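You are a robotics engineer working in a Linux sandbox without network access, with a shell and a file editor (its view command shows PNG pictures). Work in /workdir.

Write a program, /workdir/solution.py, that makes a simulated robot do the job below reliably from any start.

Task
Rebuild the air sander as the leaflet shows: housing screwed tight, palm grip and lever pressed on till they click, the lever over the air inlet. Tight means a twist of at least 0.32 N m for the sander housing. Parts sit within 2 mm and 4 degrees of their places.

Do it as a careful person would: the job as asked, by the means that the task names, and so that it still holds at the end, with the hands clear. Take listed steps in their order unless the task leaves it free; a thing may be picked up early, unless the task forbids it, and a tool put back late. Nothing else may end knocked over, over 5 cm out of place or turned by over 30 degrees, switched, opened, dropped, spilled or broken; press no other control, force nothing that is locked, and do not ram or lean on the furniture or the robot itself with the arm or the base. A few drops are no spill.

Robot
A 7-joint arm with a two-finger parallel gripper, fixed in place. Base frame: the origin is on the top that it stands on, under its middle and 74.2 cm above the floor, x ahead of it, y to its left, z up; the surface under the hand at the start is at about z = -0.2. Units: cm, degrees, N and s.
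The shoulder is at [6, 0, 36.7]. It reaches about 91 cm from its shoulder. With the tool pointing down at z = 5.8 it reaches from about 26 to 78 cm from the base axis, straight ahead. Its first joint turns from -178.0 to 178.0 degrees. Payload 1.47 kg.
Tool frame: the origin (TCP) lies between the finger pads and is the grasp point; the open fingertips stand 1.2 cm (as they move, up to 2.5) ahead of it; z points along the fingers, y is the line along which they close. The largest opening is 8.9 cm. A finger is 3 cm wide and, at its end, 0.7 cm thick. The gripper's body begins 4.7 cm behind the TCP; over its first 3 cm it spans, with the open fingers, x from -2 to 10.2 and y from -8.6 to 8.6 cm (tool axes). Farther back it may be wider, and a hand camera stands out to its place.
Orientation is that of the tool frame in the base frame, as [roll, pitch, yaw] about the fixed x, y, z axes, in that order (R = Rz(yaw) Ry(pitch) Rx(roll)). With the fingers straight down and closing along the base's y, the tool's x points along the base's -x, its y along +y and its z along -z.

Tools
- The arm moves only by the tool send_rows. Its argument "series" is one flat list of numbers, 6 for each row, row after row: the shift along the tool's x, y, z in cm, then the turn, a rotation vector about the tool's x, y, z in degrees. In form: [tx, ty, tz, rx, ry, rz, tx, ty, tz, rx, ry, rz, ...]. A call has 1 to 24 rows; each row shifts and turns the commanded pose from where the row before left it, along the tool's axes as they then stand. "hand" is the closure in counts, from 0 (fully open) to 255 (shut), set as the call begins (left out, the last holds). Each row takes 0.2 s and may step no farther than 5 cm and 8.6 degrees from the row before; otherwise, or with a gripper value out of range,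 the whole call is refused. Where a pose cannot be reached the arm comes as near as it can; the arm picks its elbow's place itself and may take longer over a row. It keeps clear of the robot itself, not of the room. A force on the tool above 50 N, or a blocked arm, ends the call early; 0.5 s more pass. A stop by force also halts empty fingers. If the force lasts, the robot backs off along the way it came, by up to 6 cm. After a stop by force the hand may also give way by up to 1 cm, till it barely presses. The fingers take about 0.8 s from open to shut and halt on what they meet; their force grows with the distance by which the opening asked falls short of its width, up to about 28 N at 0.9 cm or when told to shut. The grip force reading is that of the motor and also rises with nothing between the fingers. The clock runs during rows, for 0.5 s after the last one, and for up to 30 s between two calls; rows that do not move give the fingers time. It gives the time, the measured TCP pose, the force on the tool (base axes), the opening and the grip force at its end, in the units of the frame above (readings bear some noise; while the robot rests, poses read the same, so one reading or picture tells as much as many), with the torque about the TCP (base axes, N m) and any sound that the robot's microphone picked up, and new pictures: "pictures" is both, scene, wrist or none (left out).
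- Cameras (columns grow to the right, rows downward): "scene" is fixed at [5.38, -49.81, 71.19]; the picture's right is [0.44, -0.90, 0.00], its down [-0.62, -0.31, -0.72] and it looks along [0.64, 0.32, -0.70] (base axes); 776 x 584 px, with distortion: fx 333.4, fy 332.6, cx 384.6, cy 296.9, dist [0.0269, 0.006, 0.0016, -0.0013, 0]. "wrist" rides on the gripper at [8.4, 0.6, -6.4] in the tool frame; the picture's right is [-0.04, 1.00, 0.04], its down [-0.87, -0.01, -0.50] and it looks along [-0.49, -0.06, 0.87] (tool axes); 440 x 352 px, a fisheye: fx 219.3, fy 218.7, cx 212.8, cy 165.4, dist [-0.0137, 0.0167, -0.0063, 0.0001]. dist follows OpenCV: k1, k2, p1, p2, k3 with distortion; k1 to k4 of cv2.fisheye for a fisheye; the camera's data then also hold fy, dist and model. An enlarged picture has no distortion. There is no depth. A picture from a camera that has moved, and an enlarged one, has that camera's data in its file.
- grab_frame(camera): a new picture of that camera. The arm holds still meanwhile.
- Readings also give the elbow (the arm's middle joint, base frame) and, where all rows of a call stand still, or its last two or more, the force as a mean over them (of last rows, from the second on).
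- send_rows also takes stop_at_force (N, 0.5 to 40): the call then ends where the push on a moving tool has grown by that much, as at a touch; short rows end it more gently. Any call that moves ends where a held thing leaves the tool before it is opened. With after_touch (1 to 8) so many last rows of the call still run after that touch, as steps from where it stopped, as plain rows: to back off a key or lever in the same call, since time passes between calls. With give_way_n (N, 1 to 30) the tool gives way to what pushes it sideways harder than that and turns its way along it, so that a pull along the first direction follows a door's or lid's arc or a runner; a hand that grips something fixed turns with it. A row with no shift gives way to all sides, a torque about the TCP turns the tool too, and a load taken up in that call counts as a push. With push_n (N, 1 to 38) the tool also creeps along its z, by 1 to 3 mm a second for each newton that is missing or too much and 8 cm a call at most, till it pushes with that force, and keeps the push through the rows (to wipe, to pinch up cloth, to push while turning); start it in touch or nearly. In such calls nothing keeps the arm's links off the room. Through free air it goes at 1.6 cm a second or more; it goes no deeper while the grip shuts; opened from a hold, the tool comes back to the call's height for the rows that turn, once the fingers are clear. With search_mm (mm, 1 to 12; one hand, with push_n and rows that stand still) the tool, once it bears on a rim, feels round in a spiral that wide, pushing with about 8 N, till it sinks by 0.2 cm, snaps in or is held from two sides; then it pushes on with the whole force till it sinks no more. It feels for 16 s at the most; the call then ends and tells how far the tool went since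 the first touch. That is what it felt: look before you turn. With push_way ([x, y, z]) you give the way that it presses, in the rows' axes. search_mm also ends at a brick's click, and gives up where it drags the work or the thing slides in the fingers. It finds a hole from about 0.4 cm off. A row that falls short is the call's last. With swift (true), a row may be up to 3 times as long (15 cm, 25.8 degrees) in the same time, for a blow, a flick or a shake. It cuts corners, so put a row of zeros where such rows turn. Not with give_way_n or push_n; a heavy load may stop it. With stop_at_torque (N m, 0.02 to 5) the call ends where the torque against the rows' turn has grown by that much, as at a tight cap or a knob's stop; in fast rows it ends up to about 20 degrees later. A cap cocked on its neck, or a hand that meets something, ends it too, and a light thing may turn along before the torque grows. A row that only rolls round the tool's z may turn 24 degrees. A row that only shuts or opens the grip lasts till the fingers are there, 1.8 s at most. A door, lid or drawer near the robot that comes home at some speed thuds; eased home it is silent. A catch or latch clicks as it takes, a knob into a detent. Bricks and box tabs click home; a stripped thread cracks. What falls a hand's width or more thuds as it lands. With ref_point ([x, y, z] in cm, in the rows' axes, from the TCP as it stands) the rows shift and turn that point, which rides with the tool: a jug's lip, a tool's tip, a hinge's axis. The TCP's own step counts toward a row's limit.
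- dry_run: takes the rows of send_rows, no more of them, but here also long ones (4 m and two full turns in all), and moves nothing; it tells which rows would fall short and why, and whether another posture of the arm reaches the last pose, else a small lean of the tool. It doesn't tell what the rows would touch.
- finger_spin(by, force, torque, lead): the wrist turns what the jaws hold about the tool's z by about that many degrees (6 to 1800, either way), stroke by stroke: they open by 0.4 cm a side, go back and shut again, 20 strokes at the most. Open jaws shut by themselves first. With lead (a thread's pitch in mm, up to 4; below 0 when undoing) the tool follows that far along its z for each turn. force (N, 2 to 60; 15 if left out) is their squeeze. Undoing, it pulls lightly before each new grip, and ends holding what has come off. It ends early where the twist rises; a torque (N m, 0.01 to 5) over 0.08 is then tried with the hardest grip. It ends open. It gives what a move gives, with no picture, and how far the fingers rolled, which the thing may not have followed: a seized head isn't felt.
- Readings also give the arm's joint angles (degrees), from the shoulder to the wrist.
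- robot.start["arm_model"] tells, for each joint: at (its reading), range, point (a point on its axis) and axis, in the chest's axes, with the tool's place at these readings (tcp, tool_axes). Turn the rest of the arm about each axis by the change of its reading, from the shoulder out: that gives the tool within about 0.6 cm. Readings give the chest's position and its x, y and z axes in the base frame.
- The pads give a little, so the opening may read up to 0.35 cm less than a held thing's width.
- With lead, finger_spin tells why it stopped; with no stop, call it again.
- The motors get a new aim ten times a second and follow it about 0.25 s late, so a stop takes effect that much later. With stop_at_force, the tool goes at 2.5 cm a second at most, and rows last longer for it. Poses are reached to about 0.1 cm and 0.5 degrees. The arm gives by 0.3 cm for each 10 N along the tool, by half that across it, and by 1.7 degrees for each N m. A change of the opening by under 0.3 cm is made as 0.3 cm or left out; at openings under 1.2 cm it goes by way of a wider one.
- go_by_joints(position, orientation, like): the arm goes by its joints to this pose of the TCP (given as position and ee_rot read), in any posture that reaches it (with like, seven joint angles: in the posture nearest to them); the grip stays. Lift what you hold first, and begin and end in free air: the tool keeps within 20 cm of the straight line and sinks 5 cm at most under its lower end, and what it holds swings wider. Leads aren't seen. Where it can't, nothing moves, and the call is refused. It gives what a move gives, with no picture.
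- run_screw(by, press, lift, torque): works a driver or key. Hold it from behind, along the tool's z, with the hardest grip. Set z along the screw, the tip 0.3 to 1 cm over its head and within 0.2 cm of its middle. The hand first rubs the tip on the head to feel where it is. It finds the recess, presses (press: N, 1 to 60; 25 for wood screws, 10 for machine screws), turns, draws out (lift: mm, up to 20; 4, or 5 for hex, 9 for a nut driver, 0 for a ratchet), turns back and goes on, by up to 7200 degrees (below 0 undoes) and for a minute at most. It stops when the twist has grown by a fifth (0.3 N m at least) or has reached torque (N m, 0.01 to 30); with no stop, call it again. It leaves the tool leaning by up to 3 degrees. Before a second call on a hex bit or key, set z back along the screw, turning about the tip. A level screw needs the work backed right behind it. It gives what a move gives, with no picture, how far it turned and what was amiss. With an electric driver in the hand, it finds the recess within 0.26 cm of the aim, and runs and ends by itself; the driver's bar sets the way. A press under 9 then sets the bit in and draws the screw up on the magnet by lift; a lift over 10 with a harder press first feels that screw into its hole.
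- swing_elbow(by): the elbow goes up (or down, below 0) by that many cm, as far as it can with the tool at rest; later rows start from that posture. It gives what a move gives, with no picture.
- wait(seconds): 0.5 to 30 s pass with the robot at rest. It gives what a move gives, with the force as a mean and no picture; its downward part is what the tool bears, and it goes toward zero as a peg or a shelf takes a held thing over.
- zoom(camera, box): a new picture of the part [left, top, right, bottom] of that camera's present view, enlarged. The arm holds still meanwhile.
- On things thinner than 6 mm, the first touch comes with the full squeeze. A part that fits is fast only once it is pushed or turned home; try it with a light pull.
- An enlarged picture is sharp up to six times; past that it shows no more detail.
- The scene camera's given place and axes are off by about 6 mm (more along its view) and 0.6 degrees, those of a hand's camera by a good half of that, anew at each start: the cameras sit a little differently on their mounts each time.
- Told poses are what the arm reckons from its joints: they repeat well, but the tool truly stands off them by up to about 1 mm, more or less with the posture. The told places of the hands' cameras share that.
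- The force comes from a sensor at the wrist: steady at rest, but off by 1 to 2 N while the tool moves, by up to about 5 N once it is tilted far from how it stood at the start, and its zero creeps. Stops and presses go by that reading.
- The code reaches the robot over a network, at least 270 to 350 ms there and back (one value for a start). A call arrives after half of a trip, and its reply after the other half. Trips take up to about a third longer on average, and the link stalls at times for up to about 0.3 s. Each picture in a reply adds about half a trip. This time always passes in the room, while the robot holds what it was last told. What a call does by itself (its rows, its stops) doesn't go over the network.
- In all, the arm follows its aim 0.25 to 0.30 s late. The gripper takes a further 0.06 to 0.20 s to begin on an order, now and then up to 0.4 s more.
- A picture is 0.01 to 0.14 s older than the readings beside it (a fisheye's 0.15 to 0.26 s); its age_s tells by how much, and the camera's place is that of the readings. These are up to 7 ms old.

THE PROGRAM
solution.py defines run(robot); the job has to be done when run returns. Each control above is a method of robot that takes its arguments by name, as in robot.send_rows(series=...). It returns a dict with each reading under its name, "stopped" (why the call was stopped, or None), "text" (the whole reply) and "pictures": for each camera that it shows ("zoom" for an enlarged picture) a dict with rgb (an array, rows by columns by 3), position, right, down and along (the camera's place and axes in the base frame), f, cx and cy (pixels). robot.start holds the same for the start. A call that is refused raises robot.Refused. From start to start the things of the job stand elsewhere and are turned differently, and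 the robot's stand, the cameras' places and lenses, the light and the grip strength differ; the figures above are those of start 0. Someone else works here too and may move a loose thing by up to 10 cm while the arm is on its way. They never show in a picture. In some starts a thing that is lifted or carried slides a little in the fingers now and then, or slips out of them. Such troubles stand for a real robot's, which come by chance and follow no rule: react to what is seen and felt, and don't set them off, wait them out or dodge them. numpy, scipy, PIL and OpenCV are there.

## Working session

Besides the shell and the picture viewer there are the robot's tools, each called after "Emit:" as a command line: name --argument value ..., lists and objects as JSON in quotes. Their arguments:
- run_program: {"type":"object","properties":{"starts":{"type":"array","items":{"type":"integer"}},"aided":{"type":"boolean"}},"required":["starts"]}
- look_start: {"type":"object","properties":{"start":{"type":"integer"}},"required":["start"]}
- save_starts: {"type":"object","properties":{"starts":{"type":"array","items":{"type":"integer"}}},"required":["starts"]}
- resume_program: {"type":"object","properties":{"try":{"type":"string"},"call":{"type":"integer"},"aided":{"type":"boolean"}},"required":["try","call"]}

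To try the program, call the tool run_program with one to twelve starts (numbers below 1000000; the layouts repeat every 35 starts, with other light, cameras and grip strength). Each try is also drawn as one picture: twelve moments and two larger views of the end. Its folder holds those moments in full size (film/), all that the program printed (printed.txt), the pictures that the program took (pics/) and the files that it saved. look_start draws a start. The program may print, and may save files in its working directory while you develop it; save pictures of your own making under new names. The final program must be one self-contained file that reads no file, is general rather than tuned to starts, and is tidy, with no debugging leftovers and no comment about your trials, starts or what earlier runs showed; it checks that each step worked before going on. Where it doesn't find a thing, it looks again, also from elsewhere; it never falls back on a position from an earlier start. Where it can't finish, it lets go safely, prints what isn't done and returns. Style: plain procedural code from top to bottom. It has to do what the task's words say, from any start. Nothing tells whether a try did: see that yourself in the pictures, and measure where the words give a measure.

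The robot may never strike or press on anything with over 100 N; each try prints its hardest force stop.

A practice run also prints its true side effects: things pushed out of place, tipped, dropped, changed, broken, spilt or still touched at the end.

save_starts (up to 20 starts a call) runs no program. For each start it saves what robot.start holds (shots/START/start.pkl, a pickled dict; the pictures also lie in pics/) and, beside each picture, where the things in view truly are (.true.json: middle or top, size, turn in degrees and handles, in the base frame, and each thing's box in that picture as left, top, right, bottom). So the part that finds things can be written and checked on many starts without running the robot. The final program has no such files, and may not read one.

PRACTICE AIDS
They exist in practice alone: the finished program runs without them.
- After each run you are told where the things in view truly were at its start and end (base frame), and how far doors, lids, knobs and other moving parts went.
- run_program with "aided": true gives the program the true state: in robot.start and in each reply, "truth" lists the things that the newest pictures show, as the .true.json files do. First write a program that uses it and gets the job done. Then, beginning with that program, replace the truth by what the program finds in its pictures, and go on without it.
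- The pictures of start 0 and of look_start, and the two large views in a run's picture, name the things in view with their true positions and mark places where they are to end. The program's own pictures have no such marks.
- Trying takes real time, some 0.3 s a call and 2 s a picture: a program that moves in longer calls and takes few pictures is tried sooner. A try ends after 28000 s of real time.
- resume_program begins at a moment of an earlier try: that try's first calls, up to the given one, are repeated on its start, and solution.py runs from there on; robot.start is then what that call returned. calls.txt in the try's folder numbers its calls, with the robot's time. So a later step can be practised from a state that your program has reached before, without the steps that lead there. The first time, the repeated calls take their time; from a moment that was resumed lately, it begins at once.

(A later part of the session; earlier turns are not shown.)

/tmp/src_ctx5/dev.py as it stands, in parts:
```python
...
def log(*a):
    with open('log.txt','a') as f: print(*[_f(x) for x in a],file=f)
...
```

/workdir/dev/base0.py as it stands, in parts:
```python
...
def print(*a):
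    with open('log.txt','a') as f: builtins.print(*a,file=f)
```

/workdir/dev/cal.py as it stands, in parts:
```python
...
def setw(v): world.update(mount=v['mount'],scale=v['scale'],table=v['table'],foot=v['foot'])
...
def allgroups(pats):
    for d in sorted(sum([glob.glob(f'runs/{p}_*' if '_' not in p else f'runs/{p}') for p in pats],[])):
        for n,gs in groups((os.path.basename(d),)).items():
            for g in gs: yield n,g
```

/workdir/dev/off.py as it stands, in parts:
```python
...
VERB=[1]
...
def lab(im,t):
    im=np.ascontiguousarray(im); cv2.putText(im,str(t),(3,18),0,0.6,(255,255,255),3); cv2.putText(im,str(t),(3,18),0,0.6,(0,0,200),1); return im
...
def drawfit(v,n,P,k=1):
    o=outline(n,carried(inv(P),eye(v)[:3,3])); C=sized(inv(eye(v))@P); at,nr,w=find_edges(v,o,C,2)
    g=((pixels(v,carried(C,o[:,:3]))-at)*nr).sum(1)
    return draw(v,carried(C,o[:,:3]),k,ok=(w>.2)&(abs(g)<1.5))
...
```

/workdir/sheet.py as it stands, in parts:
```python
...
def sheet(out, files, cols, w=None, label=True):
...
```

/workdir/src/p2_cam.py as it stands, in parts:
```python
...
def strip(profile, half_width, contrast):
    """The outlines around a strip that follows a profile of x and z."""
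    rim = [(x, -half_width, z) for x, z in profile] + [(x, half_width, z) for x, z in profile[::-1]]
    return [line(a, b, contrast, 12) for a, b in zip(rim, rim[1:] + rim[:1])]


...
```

Emit:
run_program --starts '[233,234,235,236,237,238,239,240,241,242,243,244]' --aided true

```text
start 233: the program ran to its end; ended at 2078 s after 1210 calls; force stops 3, the hardest at 66 N; side effects: none; picture: runs/034_start233/film.png
truly, at the start (base frame, cm): large bearing middle [35.0, 31.1, 0.0], turned 139.0 degrees; lower end plate middle [67.5, 24.7, 0.3], turned 117.0 degrees; slotted rotor middle [50.2, 20.2, 0.5], turned 68.0 degrees; motor cylinder middle [20.7, 43.2, 0.5], turned 88.0 degrees; rotor vane middle [24.8, 37.6, 0.9], turned 92.0 degrees; rotor vane middle [27.7, 37.7, 0.9], turned -95.0 degrees; rotor vane middle [30.5, 37.8, 0.9], turned 91.0 degrees; rotor vane middle [33.4, 37.9, 0.9], turned 96.0 degrees; rotor vane middle [36.2, 37.9, 0.9], turned 88.0 degrees; upper end plate middle [46.9, 35.9, 0.2], turned -43.0 degrees; small bearing middle [53.9, 36.3, 0.0], turned -70.0 degrees; sander housing middle [65.2, 5.7, 1.7], turned 118.0 degrees; palm grip middle [58.3, 16.1, 0.2], turned 100.0 degrees; throttle lever middle [73.3, 18.2, 0.1], turned 18.0 degrees; vane holder middle [30.5, 37.8, 0.1], turned 1.0 degrees; leaflet middle [54.5, 61.2, 12.5], turned -1.0 degrees
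truly, at the end (base frame, cm): sander housing middle [51.6, 26.0, 6.9], turned -58.0 degrees; palm grip middle [50.7, 27.4, 9.5], turned 129.0 degrees; throttle lever middle [51.5, 26.2, 10.7], turned -58.0 degrees; vane holder middle [30.6, 37.8, 0.1], turned 1.0 degrees
The sander is rebuilt.

start 234: the program ran to its end; ended at 1803 s after 999 calls; force stops 0; side effects: none; picture: runs/034_start234/film.png
truly, at the start (base frame, cm): large bearing middle [56.7, 13.5, -0.4], turned -89.0 degrees; lower end plate middle [65.6, 16.8, -0.1], turned 112.0 degrees; slotted rotor middle [46.9, 11.3, 0.1], turned -50.0 degrees; motor cylinder middle [62.7, 56.2, 0.1], turned 38.0 degrees; rotor vane middle [25.3, 12.8, 0.4], turned 137.0 degrees; rotor vane middle [27.4, 14.7, 0.4], turned 129.0 degrees; upper end plate middle [59.3, 32.0, -0.2], turned 85.0 degrees; small bearing middle [54.0, 20.2, -0.4], turned 172.0 degrees; sander housing middle [41.7, 36.8, 1.2], turned -3.0 degrees; palm grip middle [25.7, 1.5, -0.2], turned -118.0 degrees; throttle lever middle [54.6, 49.1, -0.4], turned 41.0 degrees; leaflet middle [27.3, 49.8, 12.1], turned 40.0 degrees; vane holder middle [29.5, 16.6, -0.3], turned 42.0 degrees
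truly, at the end (base frame, cm): sander housing middle [48.7, 27.8, 6.4], turned 147.0 degrees; palm grip middle [50.1, 26.9, 9.1], turned -86.0 degrees; throttle lever middle [48.8, 27.7, 10.2], turned 147.0 degrees; vane holder middle [29.5, 16.5, -0.3], turned 42.0 degrees; leaflet middle [27.3, 49.8, 12.1], turned 40.0 degrees
The sander is rebuilt.

start 235: the program ran to its end; ended at 1591 s after 911 calls; force stops 0; side effects: none; picture: runs/034_start235/film.png
truly, at the start (base frame, cm): large bearing middle [38.4, -13.1, -0.3], turned 62.0 degrees; lower end plate middle [61.6, -14.5, 0.0], turned -109.0 degrees; slotted rotor middle [32.5, 4.2, 0.2], turned 118.0 degrees; motor cylinder middle [24.2, 9.0, 0.2], turned -136.0 degrees; upper end plate middle [55.7, 13.4, -0.1], turned 170.0 degrees; small bearing middle [51.2, 11.0, -0.3], turned -85.0 degrees; sander housing middle [82.1, 12.9, 1.3], turned -34.0 degrees; palm grip middle [53.0, -8.3, -0.1], turned -78.0 degrees; throttle lever middle [71.2, 0.3, -0.3], turned 37.0 degrees; vane holder middle [38.0, 17.9, -0.2], turned 24.0 degrees
truly, at the end (base frame, cm): sander housing middle [55.0, 5.2, 6.5], turned 152.0 degrees; palm grip middle [56.5, 4.5, 9.1], turned -56.0 degrees; throttle lever middle [55.1, 5.2, 10.3], turned 152.0 degrees; vane holder middle [38.1, 18.0, -0.2], turned 24.0 degrees
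The sander is rebuilt.

start 236: the program ran to its end; ended at 1486 s after 849 calls; force stops 0; side effects: sander housing on the floor; picture: runs/034_start236/film.png
truly, at the start (base frame, cm): large bearing middle [60.4, -16.2, -0.2], turned -129.0 degrees; lower end plate middle [63.2, -4.2, 0.1], turned -157.0 degrees; slotted rotor middle [70.5, -26.2, 0.3], turned -18.0 degrees; motor cylinder middle [48.0, 3.3, 0.3], turned 8.0 degrees; upper end plate middle [55.1, -22.9, 0.0], turned 132.0 degrees; small bearing middle [36.1, -3.6, -0.2], turned 144.0 degrees; sander housing middle [20.7, 1.4, 1.5], turned -56.0 degrees; palm grip middle [66.3, 20.8, 0.0], turned 85.0 degrees; throttle lever middle [30.6, -16.1, -0.1], turned 172.0 degrees
truly, at the end (base frame, cm): lower end plate middle [50.1, -10.2, 4.4], turned -166.0 degrees; slotted rotor middle [50.1, -10.3, 5.8], turned 20.0 degrees; motor cylinder middle [50.1, -10.3, 5.8], turned -48.0 degrees; upper end plate middle [50.1, -10.2, 7.1], turned 128.0 degrees; small bearing middle [50.1, -10.2, 7.8], turned 135.0 degrees; sander housing middle [76.6, 76.5, -72.5], turned 5.0 degrees; palm grip middle [66.3, 20.8, 0.0], turned 85.0 degrees; throttle lever middle [30.6, -16.1, -0.1], turned 172.0 degrees; leaflet middle [42.7, -41.8, 11.9], turned -172.0 degrees
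Not done: housing, palm grip, lever

start 237: the program ran to its end; ended at 1234 s after 737 calls; force stops 0; side effects: none; picture: runs/034_start237/film.png
truly, at the start (base frame, cm): large bearing middle [26.4, 43.6, 0.2], turned 45.0 degrees; lower end plate middle [47.3, 20.6, 0.5], turned -90.0 degrees; slotted rotor middle [24.5, 19.4, 0.7], turned -168.0 degrees; motor cylinder middle [18.4, 44.5, 0.7], turned -68.0 degrees; upper end plate middle [37.5, 7.6, 0.4], turned 32.0 degrees; small bearing middle [34.0, 43.2, 0.2], turned -54.0 degrees; sander housing middle [39.5, 34.8, 1.9], turned -177.0 degrees; palm grip middle [49.1, 48.5, 0.4], turned 13.0 degrees; throttle lever middle [21.5, 8.6, 0.3], turned -101.0 degrees; leaflet middle [67.5, 26.0, 13.2], turned -95.0 degrees; vane holder middle [42.6, 50.5, 0.3], turned -107.0 degrees
truly, at the end (base frame, cm): sander housing middle [30.5, 29.2, 7.1], turned -13.0 degrees; palm grip middle [28.9, 29.6, 9.7], turned 55.0 degrees; throttle lever middle [30.4, 29.3, 10.9], turned -12.0 degrees
The sander is rebuilt.

start 238: the program ran to its end; ended at 1289 s after 773 calls; force stops 0; side effects: none; picture: runs/034_start238/film.png
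truly, at the start (base frame, cm): large bearing middle [39.0, 42.0, -0.2], turned -29.0 degrees; lower end plate middle [25.1, 13.1, 0.1], turned 144.0 degrees; slotted rotor middle [57.7, 13.5, 0.3], turned -140.0 degrees; motor cylinder middle [27.2, 39.9, 0.3], turned 126.0 degrees; rotor vane middle [8.3, 32.9, 0.7], turned -85.0 degrees; rotor vane middle [11.2, 33.1, 0.7], turned -84.0 degrees; rotor vane middle [14.1, 33.4, 0.7], turned -90.0 degrees; rotor vane middle [17.1, 33.6, 0.7], turned -85.0 degrees; rotor vane middle [20.0, 33.9, 0.7], turned -85.0 degrees; upper end plate middle [32.4, 6.3, 0.0], turned 14.0 degrees; small bearing middle [51.8, 22.4, -0.2], turned -35.0 degrees; sander housing middle [59.2, 41.0, 1.5], turned 73.0 degrees; palm grip middle [76.9, 12.8, 0.0], turned 58.0 degrees; throttle lever middle [68.4, 28.4, -0.2], turned -26.0 degrees; vane holder middle [14.2, 33.4, -0.1], turned 5.0 degrees; leaflet middle [39.0, 63.8, 13.2], turned 2.0 degrees
truly, at the end (base frame, cm): sander housing middle [40.7, 23.8, 6.8], turned -70.0 degrees; palm grip middle [40.1, 25.4, 9.5], turned 81.0 degrees; throttle lever middle [40.6, 24.0, 10.7], turned -70.0 degrees; vane holder middle [14.2, 33.4, -0.1], turned 5.0 degrees
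The sander is rebuilt.

start 239: the program ran to its end; ended at 960 s after 584 calls; force stops 0; side effects: none; picture: runs/034_start239/film.png
truly, at the start (base frame, cm): large bearing middle [64.9, 40.7, -0.2], turned 109.0 degrees; lower end plate middle [59.3, 36.5, 0.1], turned 168.0 degrees; slotted rotor middle [56.6, 23.3, 0.3], turned -55.0 degrees; motor cylinder middle [11.7, 26.1, 0.3], turned -78.0 degrees; upper end plate middle [48.8, 11.1, 0.0], turned 44.0 degrees; small bearing middle [50.7, 31.9, -0.2], turned -47.0 degrees; sander housing middle [29.9, 49.8, 1.5], turned 5.0 degrees; palm grip middle [39.3, 41.0, 0.0], turned -126.0 degrees; throttle lever middle [64.4, 47.9, -0.1], turned 36.0 degrees; leaflet middle [19.4, 65.8, 13.3], turned 39.0 degrees; vane holder middle [27.5, 32.6, -0.1], turned 51.0 degrees
truly, at the end (base frame, cm): lower end plate middle [40.8, 32.5, 4.5], turned 169.0 degrees; slotted rotor middle [40.7, 32.5, 5.9], turned -65.0 degrees; motor cylinder middle [40.8, 32.5, 6.0], turned -114.0 degrees; upper end plate middle [40.7, 32.5, 7.3], turned 78.0 degrees; small bearing middle [40.7, 32.5, 8.0], turned 20.0 degrees; sander housing middle [28.1, 52.2, 1.5], turned 5.0 degrees; palm grip middle [39.3, 41.0, 0.0], turned -126.0 degrees; throttle lever middle [64.4, 47.9, -0.1], turned 36.0 degrees; vane holder middle [27.4, 32.5, -0.1], turned 51.0 degrees
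Not done: housing, palm grip, lever

start 240: the program ran to its end; ended at 1020 s after 628 calls; force stops 3, the hardest at 122 N; side effects: none; picture: runs/034_start240/film.png
truly, at the start (base frame, cm): large bearing middle [24.0, -25.9, 0.4], turned 2.0 degrees; lower end plate middle [29.2, -65.7, 0.7], turned 72.0 degrees; slotted rotor middle [18.6, -45.5, 0.9], turned -71.0 degrees; motor cylinder middle [31.5, -17.3, 0.9], turned 43.0 degrees; rotor vane middle [50.6, -54.7, 1.2], turned 73.0 degrees; rotor vane middle [47.9, -53.8, 1.2], turned -107.0 degrees; rotor vane middle [45.2, -53.0, 1.2], turned 73.0 degrees; rotor vane middle [42.5, -52.2, 1.2], turned -109.0 degrees; rotor vane middle [39.8, -51.4, 1.2], turned -101.0 degrees; upper end plate middle [56.9, -35.1, 0.6], turned -115.0 degrees; small bearing middle [12.9, -44.0, 0.4], turned 26.0 degrees; sander housing middle [1.4, -34.3, 2.0], turned 152.0 degrees; palm grip middle [47.0, -28.4, 0.6], turned 162.0 degrees; throttle lever middle [-7.1, -28.9, 0.5], turned 152.0 degrees
truly, at the end (base frame, cm): sander housing middle [21.5, -38.5, 7.6], turned -160.0 degrees; palm grip middle [47.0, -28.4, 0.6], turned 162.0 degrees; throttle lever middle [-7.1, -28.9, 0.5], turned 152.0 degrees
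Not done: housing, palm grip, lever

start 241: the program ran to its end; ended at 1313 s after 816 calls; force stops 0; side effects: none; picture: runs/034_start241/film.png
truly, at the start (base frame, cm): large bearing middle [43.2, -18.1, 0.1], turned 3.0 degrees; lower end plate middle [66.7, 35.3, 0.5], turned -88.0 degrees; slotted rotor middle [28.8, 13.5, 0.6], turned -142.0 degrees; motor cylinder middle [65.3, -1.3, 0.7], turned 31.0 degrees; rotor vane middle [81.1, 17.5, 1.0], turned -74.0 degrees; upper end plate middle [45.4, 6.8, 0.3], turned 47.0 degrees; small bearing middle [87.1, 7.3, 0.1], turned 114.0 degrees; sander housing middle [21.2, 3.9, 1.8], turned 179.0 degrees; palm grip middle [54.9, 28.5, 0.3], turned -153.0 degrees; throttle lever middle [51.7, -6.3, 0.2], turned -109.0 degrees; supply box middle [53.2, -48.4, 3.1], turned -144.0 degrees
truly, at the end (base frame, cm): sander housing middle [57.0, 13.8, 7.0], turned 43.0 degrees; palm grip middle [55.8, 12.7, 9.6], turned -172.0 degrees; throttle lever middle [56.9, 13.8, 10.7], turned 43.0 degrees
The sander is rebuilt.

start 242: the program ran to its end; ended at 2375 s after 1212 calls; force stops 0; side effects: none; picture: runs/034_start242/film.png
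truly, at the start (base frame, cm): large bearing middle [52.0, 17.3, 0.3], turned -34.0 degrees; lower end plate middle [38.2, 9.0, 0.6], turned -82.0 degrees; slotted rotor middle [30.9, 4.0, 0.8], turned 31.0 degrees; motor cylinder middle [32.8, 20.1, 0.8], turned -59.0 degrees; rotor vane middle [18.8, 8.9, 1.2], turned 164.0 degrees; rotor vane middle [19.4, 11.8, 1.2], turned -11.0 degrees; rotor vane middle [20.0, 14.8, 1.2], turned -11.0 degrees; rotor vane middle [20.6, 17.7, 1.2], turned -11.0 degrees; rotor vane middle [21.2, 20.6, 1.2], turned -11.0 degrees; upper end plate middle [47.0, 36.9, 0.5], turned -33.0 degrees; small bearing middle [59.8, 22.8, 0.3], turned 118.0 degrees; sander housing middle [28.7, 35.4, 2.0], turned -124.0 degrees; palm grip middle [41.0, 54.7, 0.5], turned 91.0 degrees; throttle lever middle [44.7, 47.1, 0.4], turned 45.0 degrees; leaflet middle [6.6, 43.9, 12.4], turned 34.0 degrees; vane holder middle [20.0, 14.8, 0.4], turned 79.0 degrees
truly, at the end (base frame, cm): large bearing middle [40.9, 29.0, 4.7], turned -18.0 degrees; lower end plate middle [40.9, 29.1, 5.0], turned -52.0 degrees; slotted rotor middle [40.8, 29.0, 6.5], turned 75.0 degrees; motor cylinder middle [40.8, 29.1, 6.5], turned -39.0 degrees; rotor vane middle [28.5, 18.5, 0.0], turned -9.0 degrees; rotor vane middle [29.1, 16.6, 0.2], turned 29.0 degrees; rotor vane middle [29.4, 18.3, 0.0], turned -9.0 degrees; rotor vane middle [39.8, 28.3, 6.5], turned 39.0 degrees; upper end plate middle [47.0, 36.9, 0.5], turned -33.0 degrees; small bearing middle [59.8, 22.8, 0.3], turned 118.0 degrees; sander housing middle [28.7, 35.4, 2.0], turned -124.0 degrees; palm grip middle [41.0, 54.7, 0.5], turned 91.0 degrees; throttle lever middle [44.7, 47.1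, 0.4], turned 45.0 degrees; vane holder middle [20.0, 16.0, 0.4], turned 101.0 degrees
Not done: vanes, upper end plate, small bearing, housing, palm grip, lever

start 243: the program ran to its end; ended at 1340 s after 785 calls; force stops 0; side effects: none; picture: runs/034_start243/film.png
truly, at the start (base frame, cm): large bearing middle [15.4, 43.5, 0.3], turned -40.0 degrees; lower end plate middle [54.1, 17.9, 0.7], turned 158.0 degrees; slotted rotor middle [31.7, 1.9, 0.8], turned 7.0 degrees; motor cylinder middle [49.7, 58.2, 0.9], turned -83.0 degrees; upper end plate middle [32.3, 57.3, 0.5], turned 89.0 degrees; small bearing middle [39.1, 27.9, 0.3], turned -129.0 degrees; sander housing middle [64.0, 46.8, 2.0], turned -85.0 degrees; palm grip middle [28.0, 18.4, 0.5], turned -55.0 degrees; throttle lever middle [58.4, 54.0, 0.4], turned 49.0 degrees; leaflet middle [12.0, 61.8, 13.3], turned 52.0 degrees; tool oil bottle middle [-30.9, 21.2, 10.4], turned 31.0 degrees
truly, at the end (base frame, cm): sander housing middle [39.9, 35.7, 7.5], turned -43.0 degrees; palm grip middle [38.7, 36.9, 10.2], turned -50.0 degrees; throttle lever middle [39.8, 35.8, 11.4], turned -43.0 degrees; vane holder middle [17.5, 28.9, 0.4], turned 19.0 degrees
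The sander is rebuilt.

start 244: the program ran to its end; ended at 1467 s after 868 calls; force stops 0; side effects: none; picture: runs/034_start244/film.png
truly, at the start (base frame, cm): large bearing middle [32.5, -45.9, 0.3], turned -95.0 degrees; lower end plate middle [47.6, -50.4, 0.6], turned 24.0 degrees; slotted rotor middle [56.7, -23.7, 0.8], turned -167.0 degrees; motor cylinder middle [3.3, -30.3, 0.8], turned 165.0 degrees; rotor vane middle [63.9, -43.2, 1.2], turned 74.0 degrees; rotor vane middle [61.2, -42.2, 1.2], turned 70.0 degrees; rotor vane middle [58.5, -41.3, 1.2], turned 70.0 degrees; rotor vane middle [55.8, -40.3, 1.2], turned 70.0 degrees; rotor vane middle [53.1, -39.3, 1.2], turned -105.0 degrees; upper end plate middle [37.9, -25.4, 0.5], turned -52.0 degrees; small bearing middle [48.5, -22.5, 0.3], turned -23.0 degrees; sander housing middle [26.6, -34.0, 1.9], turned -81.0 degrees; palm grip middle [61.0, -16.5, 0.5], turned -162.0 degrees; throttle lever middle [30.3, -19.9, 0.3], turned 179.0 degrees
truly, at the end (base frame, cm): sander housing middle [41.4, -36.2, 7.2], turned -77.0 degrees; palm grip middle [41.0, -34.6, 9.9], turned 171.0 degrees; throttle lever middle [41.4, -36.1, 11.1], turned -77.0 degrees; vane holder middle [58.5, -41.2, 0.4], turned 160.0 degrees
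The sander is rebuilt.
```

```bash
cd /workdir && python3 dev/sum.py 034
```

```text
233 L23 The sander is rebuilt. |LB i =0.01|LEP i =0.04|R i =0.01|C i =-0.01|V i i gone i gone i gone gone gone gone mv0 F50#512 F50#513 F50#514 lost gone gone gone gone s mv1 gone gone gone gone nogrip i|UEP i =0.01|SB i =0.01|H mv1 tip i =0.02 0.470|PG i =-0.04  snap|L gone i =-0.00  snap|E
234 L24 The sander is rebuilt. |LB i =-0.02|LEP nogrip i =0.01|R i =-0.03|C mv30 i =-0.02|V i i i i mv0 SLIP#440 lost mv0 SLIP#488 lost tip s s s s s i|UEP feel 8.280 i =-0.02|SB i =-0.02|H tip i =0.00 0.470|PG mv12 i SLIP#917 =-0.10  snap|L feel 10.970 i =-0.05  snap|E mv3
235 L25 The sander is rebuilt. |LB i =-0.02|LEP i =0.01|R gone i =-0.01|C mv10 i =-0.03|V i i i i i|UEP feel 8.220 i =-0.03|SB i =-0.02|H tip i =0.00 0.500|PG s s s s s s s s s s s REF#743 REF#745 REF#747 s s s s s s s s s s s s i =-0.08  snap|L feel 10.830 i =-0.04  snap|E
236 L26 Not done: housing |LB i =0.00|LEP i =0.03|R feel 8.490 i =0.02|C SLIP#221 lost i =0.01|V i i SLIP#347 lost i i i|UEP SLIP#473 lost i =-0.01  thud SLIPstopped:|SB i =0.01|H mv31 tip SLIP#624 lost s s s tip SLIP#681 heard: thud#682 lost s s s s s s s s s s s s s s s s s s s s s s s s s s s s s s s s s s s s s s s s s s s s|E
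237 L27 The sander is rebuilt. |LB i =-0.03|LEP i =0.02|R feel 8.500 i =-0.01|C gone i =-0.03|V i i i i i|UEP i =-0.01|SB i =0.02|H tip i =0.00 0.450|PG i =-0.03  snap|L mv32 feel 10.860 i =-0.04  snap|E
238 L28 The sander is rebuilt. |LB i =-0.03|LEP mv10 i =0.01|R i =-0.01|C i =0.05|V i i i i i|UEP i =-0.01|SB i SLIP#507 =0.07|H mv2 tip i =-0.01 0.450|PG mv10 i SLIP#725 =0.01  snap|L feel 10.800 i =-0.03  snap|E
239 L29 Not done: housing |LB mv10 i =-0.02|LEP i =0.01|R i =-0.02|C mv10 i =-0.02|V i i i i i|UEP i =-0.01|SB i =0.02|H mv104 SLIP#569 lost nograsp|E
240 L30 Not done: housing REF#6 REF#8 REF#10 REF#39 REF#41 REF#43|LB i =-0.04|LEP i =0.01|R SLIP#189 lost i =-0.04|C i =-0.04|V i i i i SLIP#416 lost i|UEP i =-0.01|SB i SLIP#540 =-0.01|H tip feel 5.030 i feel 9.290+ feel 4.940+ F50#611 feel 5.540+ F50#615+ F50#618 lost|E REF#621 REF#623 REF#625
241 L31 The sander is rebuilt. |LB i =-0.01|LEP i =-0.01|R i =-0.02|C i =-0.04|V i i i++ mv10 i i|UEP i =-0.02|SB mv40 i =-0.01|H mv54 tip i =-0.01 0.460|PG i SLIP#734 =-0.02  snap|L i =-0.03  snap|E mv14
242 L32 Not done: vanes |LB i =-0.01|LEP i =0.01|R gone mv13 i =-0.01|C i =-0.00|V gone gone gone gone s mv13 mv22 mv2 nogrip mv6 nogrip mv12 nogrip mv10 nogrip mv52 tip nogrip tip nogrip mv11 nogrip tip nogrip mv16 nogrip mv12 mv21 gone i tip nogrip mv0 nogrip mv10 nogrip mv10 nogrip tip nogrip mv0 nogrip mv0 nogrip mv10 nogrip mv30 nogrip tip nogrip|E
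243 L33 The sander is rebuilt. |LB nogrip i =0.01|LEP i =0.03|R i =-0.00|C mv10 i =0.00|V i i i gone i i|UEP i =-0.02|SB i =0.02|H tip i =0.01 0.500|PG i =-0.00  snap|L mv10 i =-0.01  snap|E
244 L34 The sander is rebuilt. |LB i =-0.02|LEP i =0.01|R i =-0.02|C i =-0.01|V SLIP#271 lost tip i++ i++ i i mv0 i|UEP i =-0.03|SB i =-0.01|H tip i =0.00 0.480|PG i =-0.01  snap|L feel 10.830 i =-0.04  snap|E mv3
```

```bash
cd /workdir && awk '/===== housing/{f=1} f' runs/034_start240/log.txt | grep -vE "wait|pic " | cut -c1-230 | tail -62
```

```text
#584 900.5 send [1.76, -35.06, 9.38] F [-0.4, 0.3, -0.3] Tz 0.010 w 6.640  
#585 903.3 send [1.75, -35.11, 5.86] F [-0.4, 0.3, -0.2] Tz 0.020 w 6.640 {'stop_at_force': 4} 
#586 905.4 send [1.74, -35.1, 5.87] F [-0.5, 0.1, 0.0] Tz 0.010 w 5.440 {'hand': 255} 
#587 906.8 send [1.73, -35.09, 7.13] F [-0.9, -0.1, 0.4] Tz 0.020 w 5.440  
#588 908.2 send [1.74, -35.02, 10.4] F [-0.4, 0.0, -1.2] Tz 0.020 w 5.440  
travel [ 23.03  -37.927  16.579] ends [5.303 1.879] gap 1.679 via 19
#589 909.7 go_b [1.79, -35.04, 19.05] F [-0.2, -0.3, -1.1] Tz 0.010 w 5.440 [-93  -8  -4 152  -1  37 -29] 
#590 912.1 go_b [23.02, -37.95, 19.02] F [-0.5, 0.3, -1.1] Tz 0.010 w 5.440 [-72   3   6 139  -1  38 -89] 
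#591 913.3 go_b [22.96, -37.92, 16.59] F [-0.6, 0.1, -1.2] Tz 0.010 w 5.440 [-64   6  -2 140   0  34 -90] 
in hand housing 0.263 d [-0.2  1.7 -0.2] axis [-0.2  0.5] TRUE err [-0.6 -1.6 13.6] yaw -2 tilt 0
#594 916.3 send [23.15, -37.87, 15.78] F [-0.1, 0.1, -1.1] Tz 0.010 w 5.440 {'stop_at_force': 5} 
#595 917.3 send [23.16, -37.92, 15.4] F [-0.4, 0.2, -1.0] Tz 0.010 w 5.440 {'stop_at_force': 5} 
#596 918.4 send [23.07, -37.86, 14.95] F [0.0, -0.5, -1.3] Tz 0.020 w 5.440 {'stop_at_force': 5} 
lined up [ 0.376 -0.11  -0.109]
#597 923.4 send [23.02, -37.91, 10.95] F [-0.7, 0.5, 0.2] Tz 0.010 w 5.440 {'stop_at_force': 4} stopped in row 21: TOUCH
#598 940.8 send [23.03, -37.95, 10.78] F [1.0, 12.6, 8.9] Tz -0.010 w 5.440 {'push_n': 8, 'search_mm': 4} the tool went since the first touch: [-0.03, -0.02, -0.18]
EV feel 5.030
insert housing 4.857 (0, 0)
#599 942.8 send [22.77, -38.44, 16.09] F [-0.6, 0.1, -1.3] Tz 0.010 w 5.440  
#600 944.1 send [23.11, -37.91, 15.9] F [-0.4, 0.2, -1.1] Tz 0.010 w 5.440 {'stop_at_force': 5} 
#601 945.3 send [23.06, -37.85, 15.37] F [-0.6, -0.1, -1.2] Tz 0.020 w 5.440 {'stop_at_force': 5} 
#602 946.6 send [23.07, -37.86, 15.26] F [-0.3, 0.2, -0.3] Tz 0.010 w 5.440 {'stop_at_force': 5} stopped in row 1: TOUCH
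lined up [ 0.204  0.488 -3.207]
#603 948.0 send [23.07, -37.87, 15.24] F [-0.7, 0.0, -0.6] Tz 0.010 w 5.440 {'stop_at_force': 4} stopped in row 3: TOUCH
#604 953.4 send [23.04, -37.87, 10.82] F [-0.9, 0.5, -0.1] Tz 0.020 w 5.440 {'push_n': 8, 'search_mm': 4} the tool went since the first touch: [-0.14, 0.0, -4.36] | stopped in row 2: it sank and bears again, or is held from two si
EV feel 9.290
insert housing 4.898 (0.09, 0)
#605 955.4 send [22.96, -37.91, 16.29] F [-0.5, -0.2, -1.3] Tz 0.010 w 5.440  
#606 956.5 send [22.99, -37.92, 15.75] F [-0.1, 0.1, -1.1] Tz 0.010 w 5.440 {'stop_at_force': 5} 
#607 957.5 send [22.88, -37.85, 15.42] F [-0.4, 0.1, -1.3] Tz 0.010 w 5.440 {'stop_at_force': 5} 
#608 958.5 send [22.93, -37.89, 14.88] F [-0.5, 0.1, -1.1] Tz 0.020 w 5.440 {'stop_at_force': 5} 
lined up [-0.189 -0.113  0.582]
#609 963.9 send [23.03, -37.9, 10.86] F [-0.7, 0.3, 0.0] Tz 0.040 w 5.440 {'stop_at_force': 4} stopped in row 23: TOUCH
#610 981.3 send [23.0, -37.91, 10.68] F [0.1, -3.2, 4.0] Tz 0.080 w 5.440 {'push_n': 8, 'search_mm': 4} the tool went since the first touch: [0.0, -0.03, -0.19]
EV feel 4.940
insert housing 4.759 (-0.09, 0)
#611 982.9 send [22.99, -37.95, 11.47] F [-0.1, -0.1, 2.3] Tz 0.030 w 5.440  stops so far: 1, the hardest at 60 N | stopped in row 5: the force on the tool passed its limit at 60 N (the readings are from after the stop); the comma
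#612 984.1 send [22.99, -37.95, 11.47] F [-0.1, -0.7, 0.0] Tz 0.020 w 5.440 {'stop_at_force': 5} stops so far: 1, the hardest at 60 N | stopped in row 2: TOUCH
lined up [ 0.347 -1.313 34.683]
#613 985.4 send [22.99, -37.96, 11.47] F [-0.5, -0.2, 0.3] Tz 0.010 w 5.440 {'stop_at_force': 4} stops so far: 1, the hardest at 60 N | stopped in row 3: TOUCH
#614 1002.8 send [22.99, -37.95, 11.38] F [-2.1, -2.1, 5.1] Tz -0.060 w 5.440 {'push_n': 8, 'search_mm': 4} the tool went since the first touch: [0.0, 0.01, -0.07] | stops so far: 1, the hardest at 60 N
EV feel 5.540
insert housing 5.454 (0, 0.08)
#615 1004.3 send [23.18, -38.18, 12.54] F [0.9, -2.8, 5.2] Tz -0.030 w 3.760  stops so far: 2, the hardest at 122 N | stopped in row 4: the force on the tool passed its limit at 122 N (the readings are from after the stop); the co
#616 1005.3 send [23.1, -37.95, 12.79] F [-3.4, 7.8, 5.6] Tz 0.030 w 1.480 {'stop_at_force': 5} stops so far: 2, the hardest at 122 N | stopped in row 1: TOUCH
lined up [-0.9   -0.087 21.492]
#617 1006.5 send [23.09, -37.94, 12.79] F [-0.8, 0.3, 0.1] Tz 0.020 w 1.480 {'stop_at_force': 4} stops so far: 2, the hardest at 122 N | stopped in row 3: TOUCH
insert housing 6.855 (0, -0.08)
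#618 1007.8 send [23.07, -37.95, 13.81] F [-1.3, 0.7, 3.8] Tz 0.010 w 0.000  stops so far: 3, the hardest at 122 N | stopped in row 2: the force on the tool passed its limit at 53 N (the readings are from after the stop); the comm
EV lost
===== end
#619 1010.7 send [23.06, -37.92, 13.82] F [-0.7, 0.2, -0.2] Tz 0.000 w 8.880 {'hand': 0} stops so far: 3, the hardest at 122 N
travel [ 19.978 -32.128  37.152] ends [ 4.554 10.603] gap 2.000 via 0
#620 1012.6 go_b [22.65, -36.54, 27.0] F [-0.7, 0.1, -0.2] Tz 0.010 w 8.880 [-65 -15  -1 145   3  41 -45] stops so far: 3, the hardest at 122 N
#621 REFUSED go_by_joints {'position': [19.97768215180978, -32.128337363054804, 37.151767166724866], 'orientation': [180.0, -18.0, -65.82439327159373], 'like': [-66.6256100291748, -39.64242500525759, 0.0, 149.49954676309497, 0.308
#622 1014.3 go_b [21.48, -34.63, 32.48] F [-0.3, 0.1, -0.6] Tz 0.000 w 8.880 [-66 -27   0 147   2  47 -23] stops so far: 3, the hardest at 122 N
#623 REFUSED go_by_joints {'position': [19.97768215180978, -32.128337363054804, 37.151767166724866], 'orientation': [180.0, -18.0, -65.82439327159373], 'like': [-66.6256100291748, -39.64242500525759, 0.0, 149.49954676309497, 0.308
#624 1015.8 go_b [20.77, -33.41, 34.93] F [-0.3, 0.0, -0.5] Tz 0.020 w 8.880 [-67 -34   0 148   1  49 -12] stops so far: 3, the hardest at 122 N
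#625 REFUSED go_by_joints {'position': [19.97768215180978, -32.128337363054804, 37.151767166724866], 'orientation': [180.0, -18.0, -65.82439327159373], 'like': [-66.6256100291748, -39.64242500525759, 0.0, 149.49954676309497, 0.308
travel [ 16.771 -35.985  37.152] ends [10.655 13.092] gap 2.000 via 0
#626 1018.2 go_b [16.7, -35.97, 37.15] F [-0.4, 0.0, -0.3] Tz 0.010 w 8.880 [-78 -27  -3 139  16  60 -68] stops so far: 3, the hardest at 122 N
cpu 42.155
```

View /workdir/runs/034_start240/film.png

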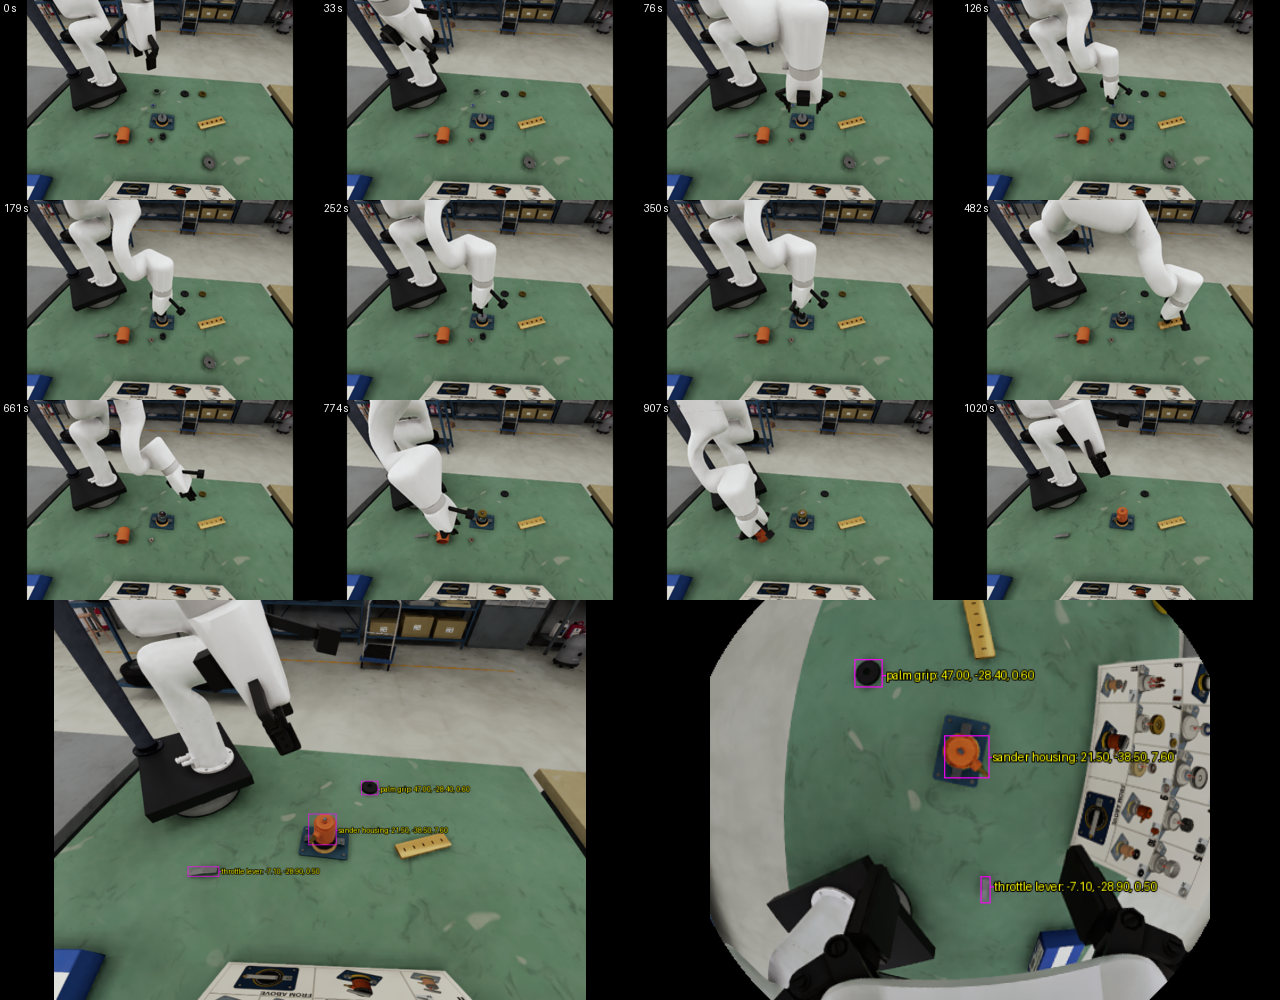

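```bash
cd /workdir && grep -h "in hand housing" runs/02[4-7]_*/log.txt runs/03[24]_*/log.txt | cut -c16-; echo; grep -h "in hand vane" runs/034_*/log.txt | cut -c13- | tr -s ' ' | paste - - | column -t -s$'\t'; python3 - <<'E'
import glob,re
import numpy as np
for f in sorted(glob.glob('runs/0[23]*/log.txt')):
    for l in open(f):
        m=re.match(r'in hand (\D+) ([\d.]+) .*TRUE err \[(.*)\] yaw (\S+) tilt (\d+)',l)
        if m and m[1] not in('vane','housing') and (np.abs(np.array(m[3].split(),float)).max()>2.5 or int(m[5])>2 or float(m[2])<.5): print(f[5:17],l.strip())
E
```

```text
 0.647 d [-11.574   0.261   3.156] axis [ 5.276 -0.083] TRUE err [-3.9 -8.1 -5.2] yaw -4 tilt 0
 TRUE err [-0.3 -1.9  1.3] yaw -2 tilt 0
 TRUE err [ 0.7 -0.3  0.4] yaw -2 tilt 0
 TRUE err [1.  0.5 0.7] yaw -2 tilt 0
 TRUE err [ 0.3 -0.4  0.7] yaw 2 tilt 0
 TRUE err [-0.2 -0.6  1.4] yaw 2 tilt 0
 0.545 d [ 0.1  0.  -0.4] axis [0.1 0.1] TRUE err [ 0.2 -0.7  1.1] yaw 0 tilt 0
 0.563 d [-0.   0.6 -0.2] axis [-0.1 -0. ] TRUE err [ 0.8 -0.2  0.3] yaw 0 tilt 0
 0.395 d [-0.9 -0.7 -0.4] axis [-0.4  0. ] TRUE err [ 1.2 -2.   1.4] yaw -1 tilt 0
 0.574 d [ 0.   0.2 -0.5] axis [-0.4 -0.1] TRUE err [ 0.6 -0.7  0.9] yaw -3 tilt 0
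 0.586 d [ 0.3  0.  -0.4] axis [-0.1  0. ] TRUE err [ 0.7 -0.8  0.7] yaw -1 tilt 0
 0.459 d [-1.5  0.4 -0.4] axis [-0.6  0.2] TRUE err [ 2.1 -1.9  0.1] yaw 1 tilt 0
 0.508 d [-0.6 -0.7 -0.5] axis [-0.3 -0.2] TRUE err [ 1. -1.  1.] yaw -0 tilt 0
 0.507 d [-0.2 -0.7 -0.4] axis [-0.2 -0.5] TRUE err [-0.  -0.4  2.3] yaw -1 tilt 0
 0.390 d [-0.4 -0.9 -0.3] axis [-0.4 -0.2] TRUE err [ 1.1 -1.3  1.4] yaw -2 tilt 0
 0.340 d [ 0.3 -0.3 -0.2] axis [-0.1 -0.6] TRUE err [0.5 0.9 0.3] yaw 5 tilt 0
 0.540 d [ 0.4 -0.3 -0. ] axis [-0.1  0.1] TRUE err [-0.3 -0.4  0.5] yaw -0 tilt 0
 0.468 d [ 0.8  0.  -0.2] axis [-0.2  0. ] TRUE err [2.5 1.2 1.6] yaw 6 tilt 0
 0.539 d [-0.1  0.  -0.2] axis [-0.3 -0.2] TRUE err [ 0.9  0.3 -0. ] yaw 4 tilt 0
 0.634 d [-0.1  0.4 -0.1] axis [-0.3  0.1] TRUE err [ 1.  -1.1  0.2] yaw 0 tilt 0
 0.263 d [-0.2  1.7 -0.2] axis [-0.2  0.5] TRUE err [-0.6 -1.6 13.6] yaw -2 tilt 0
 0.549 d [ 0.1  0.1 -0.4] axis [-0.4 -0.1] TRUE err [ 0.2 -1.4  0.9] yaw 1 tilt 0
 0.287 d [-0.1  0.3 -0.8] axis [-0.4  0.2] TRUE err [0.5 0.3 0.9] yaw 1 tilt 0
 0.576 d [ 0.1  0.1 -0.1] axis [-0.2 -0.1] TRUE err [-0.4  0.1  0.5] yaw 1 tilt 0

027_start210 in hand cylinder 0.240 d [-0.   0.1 -0.9] axis [ 1.9 -0.7] TRUE err [1.  0.3 2.6] yaw -57 tilt 0
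027_start210 in hand cylinder 0.206 d [11.6 -1.4 -8.5] axis [ 0.  -0.1] TRUE err [12.6 -2.9  9.8] yaw 27 tilt 0
027_start210 in hand cylinder 0.290 d [-2.8 -1.5  0.3] axis [6.6 2.9] TRUE err [-0.4  1.6  1. ] yaw -102 tilt 0
027_start219 in hand cylinder 0.415 d [0.  0.3 0.1] axis [ 0.9 -0.2] TRUE err [ 1.3 -0.5  1. ] yaw 31 tilt 0
032_start222 in hand rotor 0.596 d [-0.3  0.   0. ] axis [-0.1 -0.2] TRUE err [-0.6  0.1 -5.6] yaw 35 tilt 90
032_start222 in hand rotor 0.559 d [-0.   0.3 -0.1] axis [0.1 0. ] TRUE err [-0.8  0.2 -6.4] yaw -17 tilt 90
032_start222 in hand rotor 0.604 d [-0.4  0.2 -0.3] axis [-0.  -0.2] TRUE err [ 0.4 -1.1 -5.4] yaw 14 tilt 90
032_start222 in hand rotor 0.604 d [ 0.2  0.1 -0. ] axis [-0.1  0.1] TRUE err [-0.   1.  -6.4] yaw -23 tilt 90
032_start222 in hand rotor 0.633 d [-0.2  0.   0. ] axis [-0.3 -0.2] TRUE err [-0.5 -0.4 -5.2] yaw -7 tilt 90bash: column: command not found
```

```bash
cd /workdir && for s in 233 234 235 236 237 238 239 240 241 242 243 244; do echo -n "$s: "; grep -h "in hand vane" runs/034_start$s/log.txt | sed -E 's/in hand vane ([0-9.]+) d (\[[^]]*\]).*axis \[[^]]*\]( TRUE err)?/\1 \2/; s/yaw //; s/tilt /t/' | tr -s ' ' | tr '\n' '|'; echo; done; cat dev/show.py; cat > dev/t43.py <<'E'
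exec(open('dev/cal.py').read()); VERB[0]=0
ims=[]
for n,g in allgroups(sys.argv[2:]):
    if g['who']=='check_hold' and n==sys.argv[1]:
        v=g['views'][0]; setw(v); ims.append(lab(drawfit(v,n,v['guess']),f"{v['d'][-3:]} {v['i']} {v['f0']:.2f}"))
sheet('v/a.png',ims[:18],6,330)
E
python3 dev/t43.py housing 034 032
```

```text
233: 0.457 [-0.3 0.6 -0. ] [-1.6 -0.2 -1.5] 1 t0|0.527 [-0.5 0. -0.1] [-1.2 0.5 -0.6] 0 t0|0.569 [ 0.6 -0. 0.2] [ 0.1 -0.2 -0.7] 1 t1|0.458 [-0.1 0.7 -0. ] [-1.1 1.1 -1.3] 1 t0|0.499 [-0. -0.4 0.1] [-1. -0.3 -0.5] -0 t0|
234: 0.457 [-0.6 -0. -0.1] [-0.1 0.1 -0.4] -1 t1|0.319 [ 0.3 -0.4 0.1] [-0.2 0.9 -0.8] 8 t1|0.415 [-0.9 -0.1 -0.1] [ 0.1 -0.3 0.1] -9 t1|0.527 [-0.6 0.5 -0.1] [ 0.1 1. -1.1] 0 t1|0.291 [-0. -0.3 0. ] [ 0.1 -0.3 -0.1] 7 t180|
235: 0.457 [-0.9 -1. -0.2] [0.1 2.3 0.9] -4 t1|0.485 [-1. -1.1 -0.3] [-0.5 0.7 0.2] -3 t1|0.403 [-0.3 -0.2 -0.1] [0.9 2. 1.2] -3 t0|0.555 [-0.3 -0.2 -0.1] [1.2 0.4 0.2] 4 t0|0.443 [-0.7 -0.5 -0.1] [1.6 1.2 0.1] -4 t1|
236: 0.430 [-0.1 -0.6 0. ] [-0.3 -0.2 0.2] -3 t0|0.555 [-0.3 -0.6 -0.1] [0.9 0.5 0.8] -3 t0|0.527 [-0.7 -0.5 -0.1] [-1.4 -1.9 -0.1] -2 t0|0.471 [-0.8 -0.6 -0.2] [ 0.3 -2.1 0.4] -4 t1|0.416 [-0.1 -0.5 0. ] [ 1.2 -0.2 0.5] -1 t0|
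237: 0.444 [ 0.3 -0.2 0.2] [-0.1 0.2 -0.1] -3 t1|0.513 [-0.1 0.5 -0. ] [-0.8 -0.3 -0.7] 0 t0|0.485 [0.3 0.7 0.1] [ 0.4 -0.3 -0.6] 1 t1|0.610 [-0.5 0.2 -0. ] [-0.7 -0.3 -0.1] 1 t0|0.595 [-0.5 -0. 0. ] [0. 0.7 0.2] 1 t1|
238: 0.263 [-0.1 0.6 0. ] [-0.4 -0.7 -0.8] -4 t0|0.346 [-1.1 0.5 -0.2] [ 1. -0.8 -0.2] -3 t0|0.528 [-0.5 0.1 -0.1] [0.1 0.9 0.3] -7 t0|0.402 [-0.3 0.6 -0.1] [0.2 1.2 0. ] -4 t0|0.499 [-0.8 -0.4 -0.1] [ 1.1 -0.7 0. ] 0 t0|
239: 0.444 [-0.9 0. -0.2] [-0.4 0. -0.2] 1 t0|0.374 [-0.4 -0.8 -0.2] [-0.2 0.1 -0.3] 3 t0|0.554 [-1.1 -0.8 -0.2] [-0.3 1.9 0.1] -4 t0|0.415 [-0.1 -0.4 0.1] [ 0.1 -0.3 -0.2] 3 t1|0.277 [-1.2 -0.4 -0.3] [ 0.7 1.1 -0.7] 2 t1|
240: 0.527 [0.1 0.2 0.1] [-0.4 -0.1 -1. ] 0 t0|0.458 [0.4 0.7 0.1] [-0.2 -0.6 -0.5] 1 t1|0.513 [-0.5 0.2 -0.1] [ 0.2 0.5 -0.1] 0 t0|0.472 [-0.6 -0.3 -0.2] [-0.4 -0.1 -0.1] 0 t0|0.568 [-0.6 0.4 -0.1] [ 0.9 0.4 -0.2] 0 t1|
241: 0.444 [-0.2 -0.7 -0. ] [-1.1 -0.5 0.1] -1 t0|0.597 [ 0.5 -0.1 0.2] [-0.5 0. 0.3] 0 t0|0.527 [ 0.1 -0.4 0.1] [-0.6 -2. -0.4] -3 t0|0.485 [-0.3 -0.7 -0. ] [1.1 0.1 0.2] -1 t1|0.443 [-0.3 0.3 0. ] [ 0.8 -0.7 -0.2] 2 t0|
242: 0.486 [-0.9 0.4 -0.3] [0.2 0.1 0.5] 6 t1|
243: 0.290 [-0.7 -0.2 -0.1] [-0.2 -1.1 -0.5] 1 t0|0.513 [ 0. -0.8 0.1] [ 0.2 -1.1 -1.2] -1 t0|0.374 [-1.3 0.7 -0.3] [-1. -0.9 -0.4] 3 t0|0.526 [-0.6 -0.6 -0.1] [ 1.4 -0.8 -0.8] -1 t1|0.486 [ 0. -0.6 0. ] [ 1. -0.5 -1.3] -1 t0|
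244: 0.277 [-0.9 0.5 -0.2] [-1. -0.9 -0.3] 11 t179|0.527 [0.7 0.3 0.2] [-0.1 0.4 -0.7] -4 t1|0.527 [-0.5 -1.1 -0.1] [1.3 1. 0.2] -1 t1|0.430 [-0.2 -0.3 -0.1] [ 0. -0.5 -0.5] -1 t0|0.402 [-0.5 0.1 -0.1] [ 1.3 -0.5 -0.2] -2 t0|
exec(open('dev/off.py').read())
# show.py start sel [cols width]; sel: a-b,c or fit:<caller> or name:<part>
L=load('start'+sys.argv[1]); sel=sys.argv[2]; ims=[]
if ':' in sel:
    k,w=sel.split(':'); V=[v for v in L if any(f[{'name':0,'fit':1}[k]]==w for f in v.get('fits',[]))]
else:
    V=[]
    for s in sel.split(','):
        if s.startswith('last'): V+=L[-int(s[4:]):]
        else: a=[int(x) for x in s.split('-')]; V+=L[a[0]:a[-1]+1]
for v in V:
    im=bgr(v)
    for n,who,g,f,P in v.get('fits',[]):
        v['rgb']=im[:,:,::-1]; im=drawfit(v,n,P)
    ims.append(lab(im,f"{v['i']} {v['tag']} "+' '.join(f"{f[3]:.2f}" for f in v.get('fits',[]))))
sheet('v/a.png',ims,int(sys.argv[3]) if len(sys.argv)>3 else 5,int(sys.argv[4]) if len(sys.argv)>4 else 320)
```

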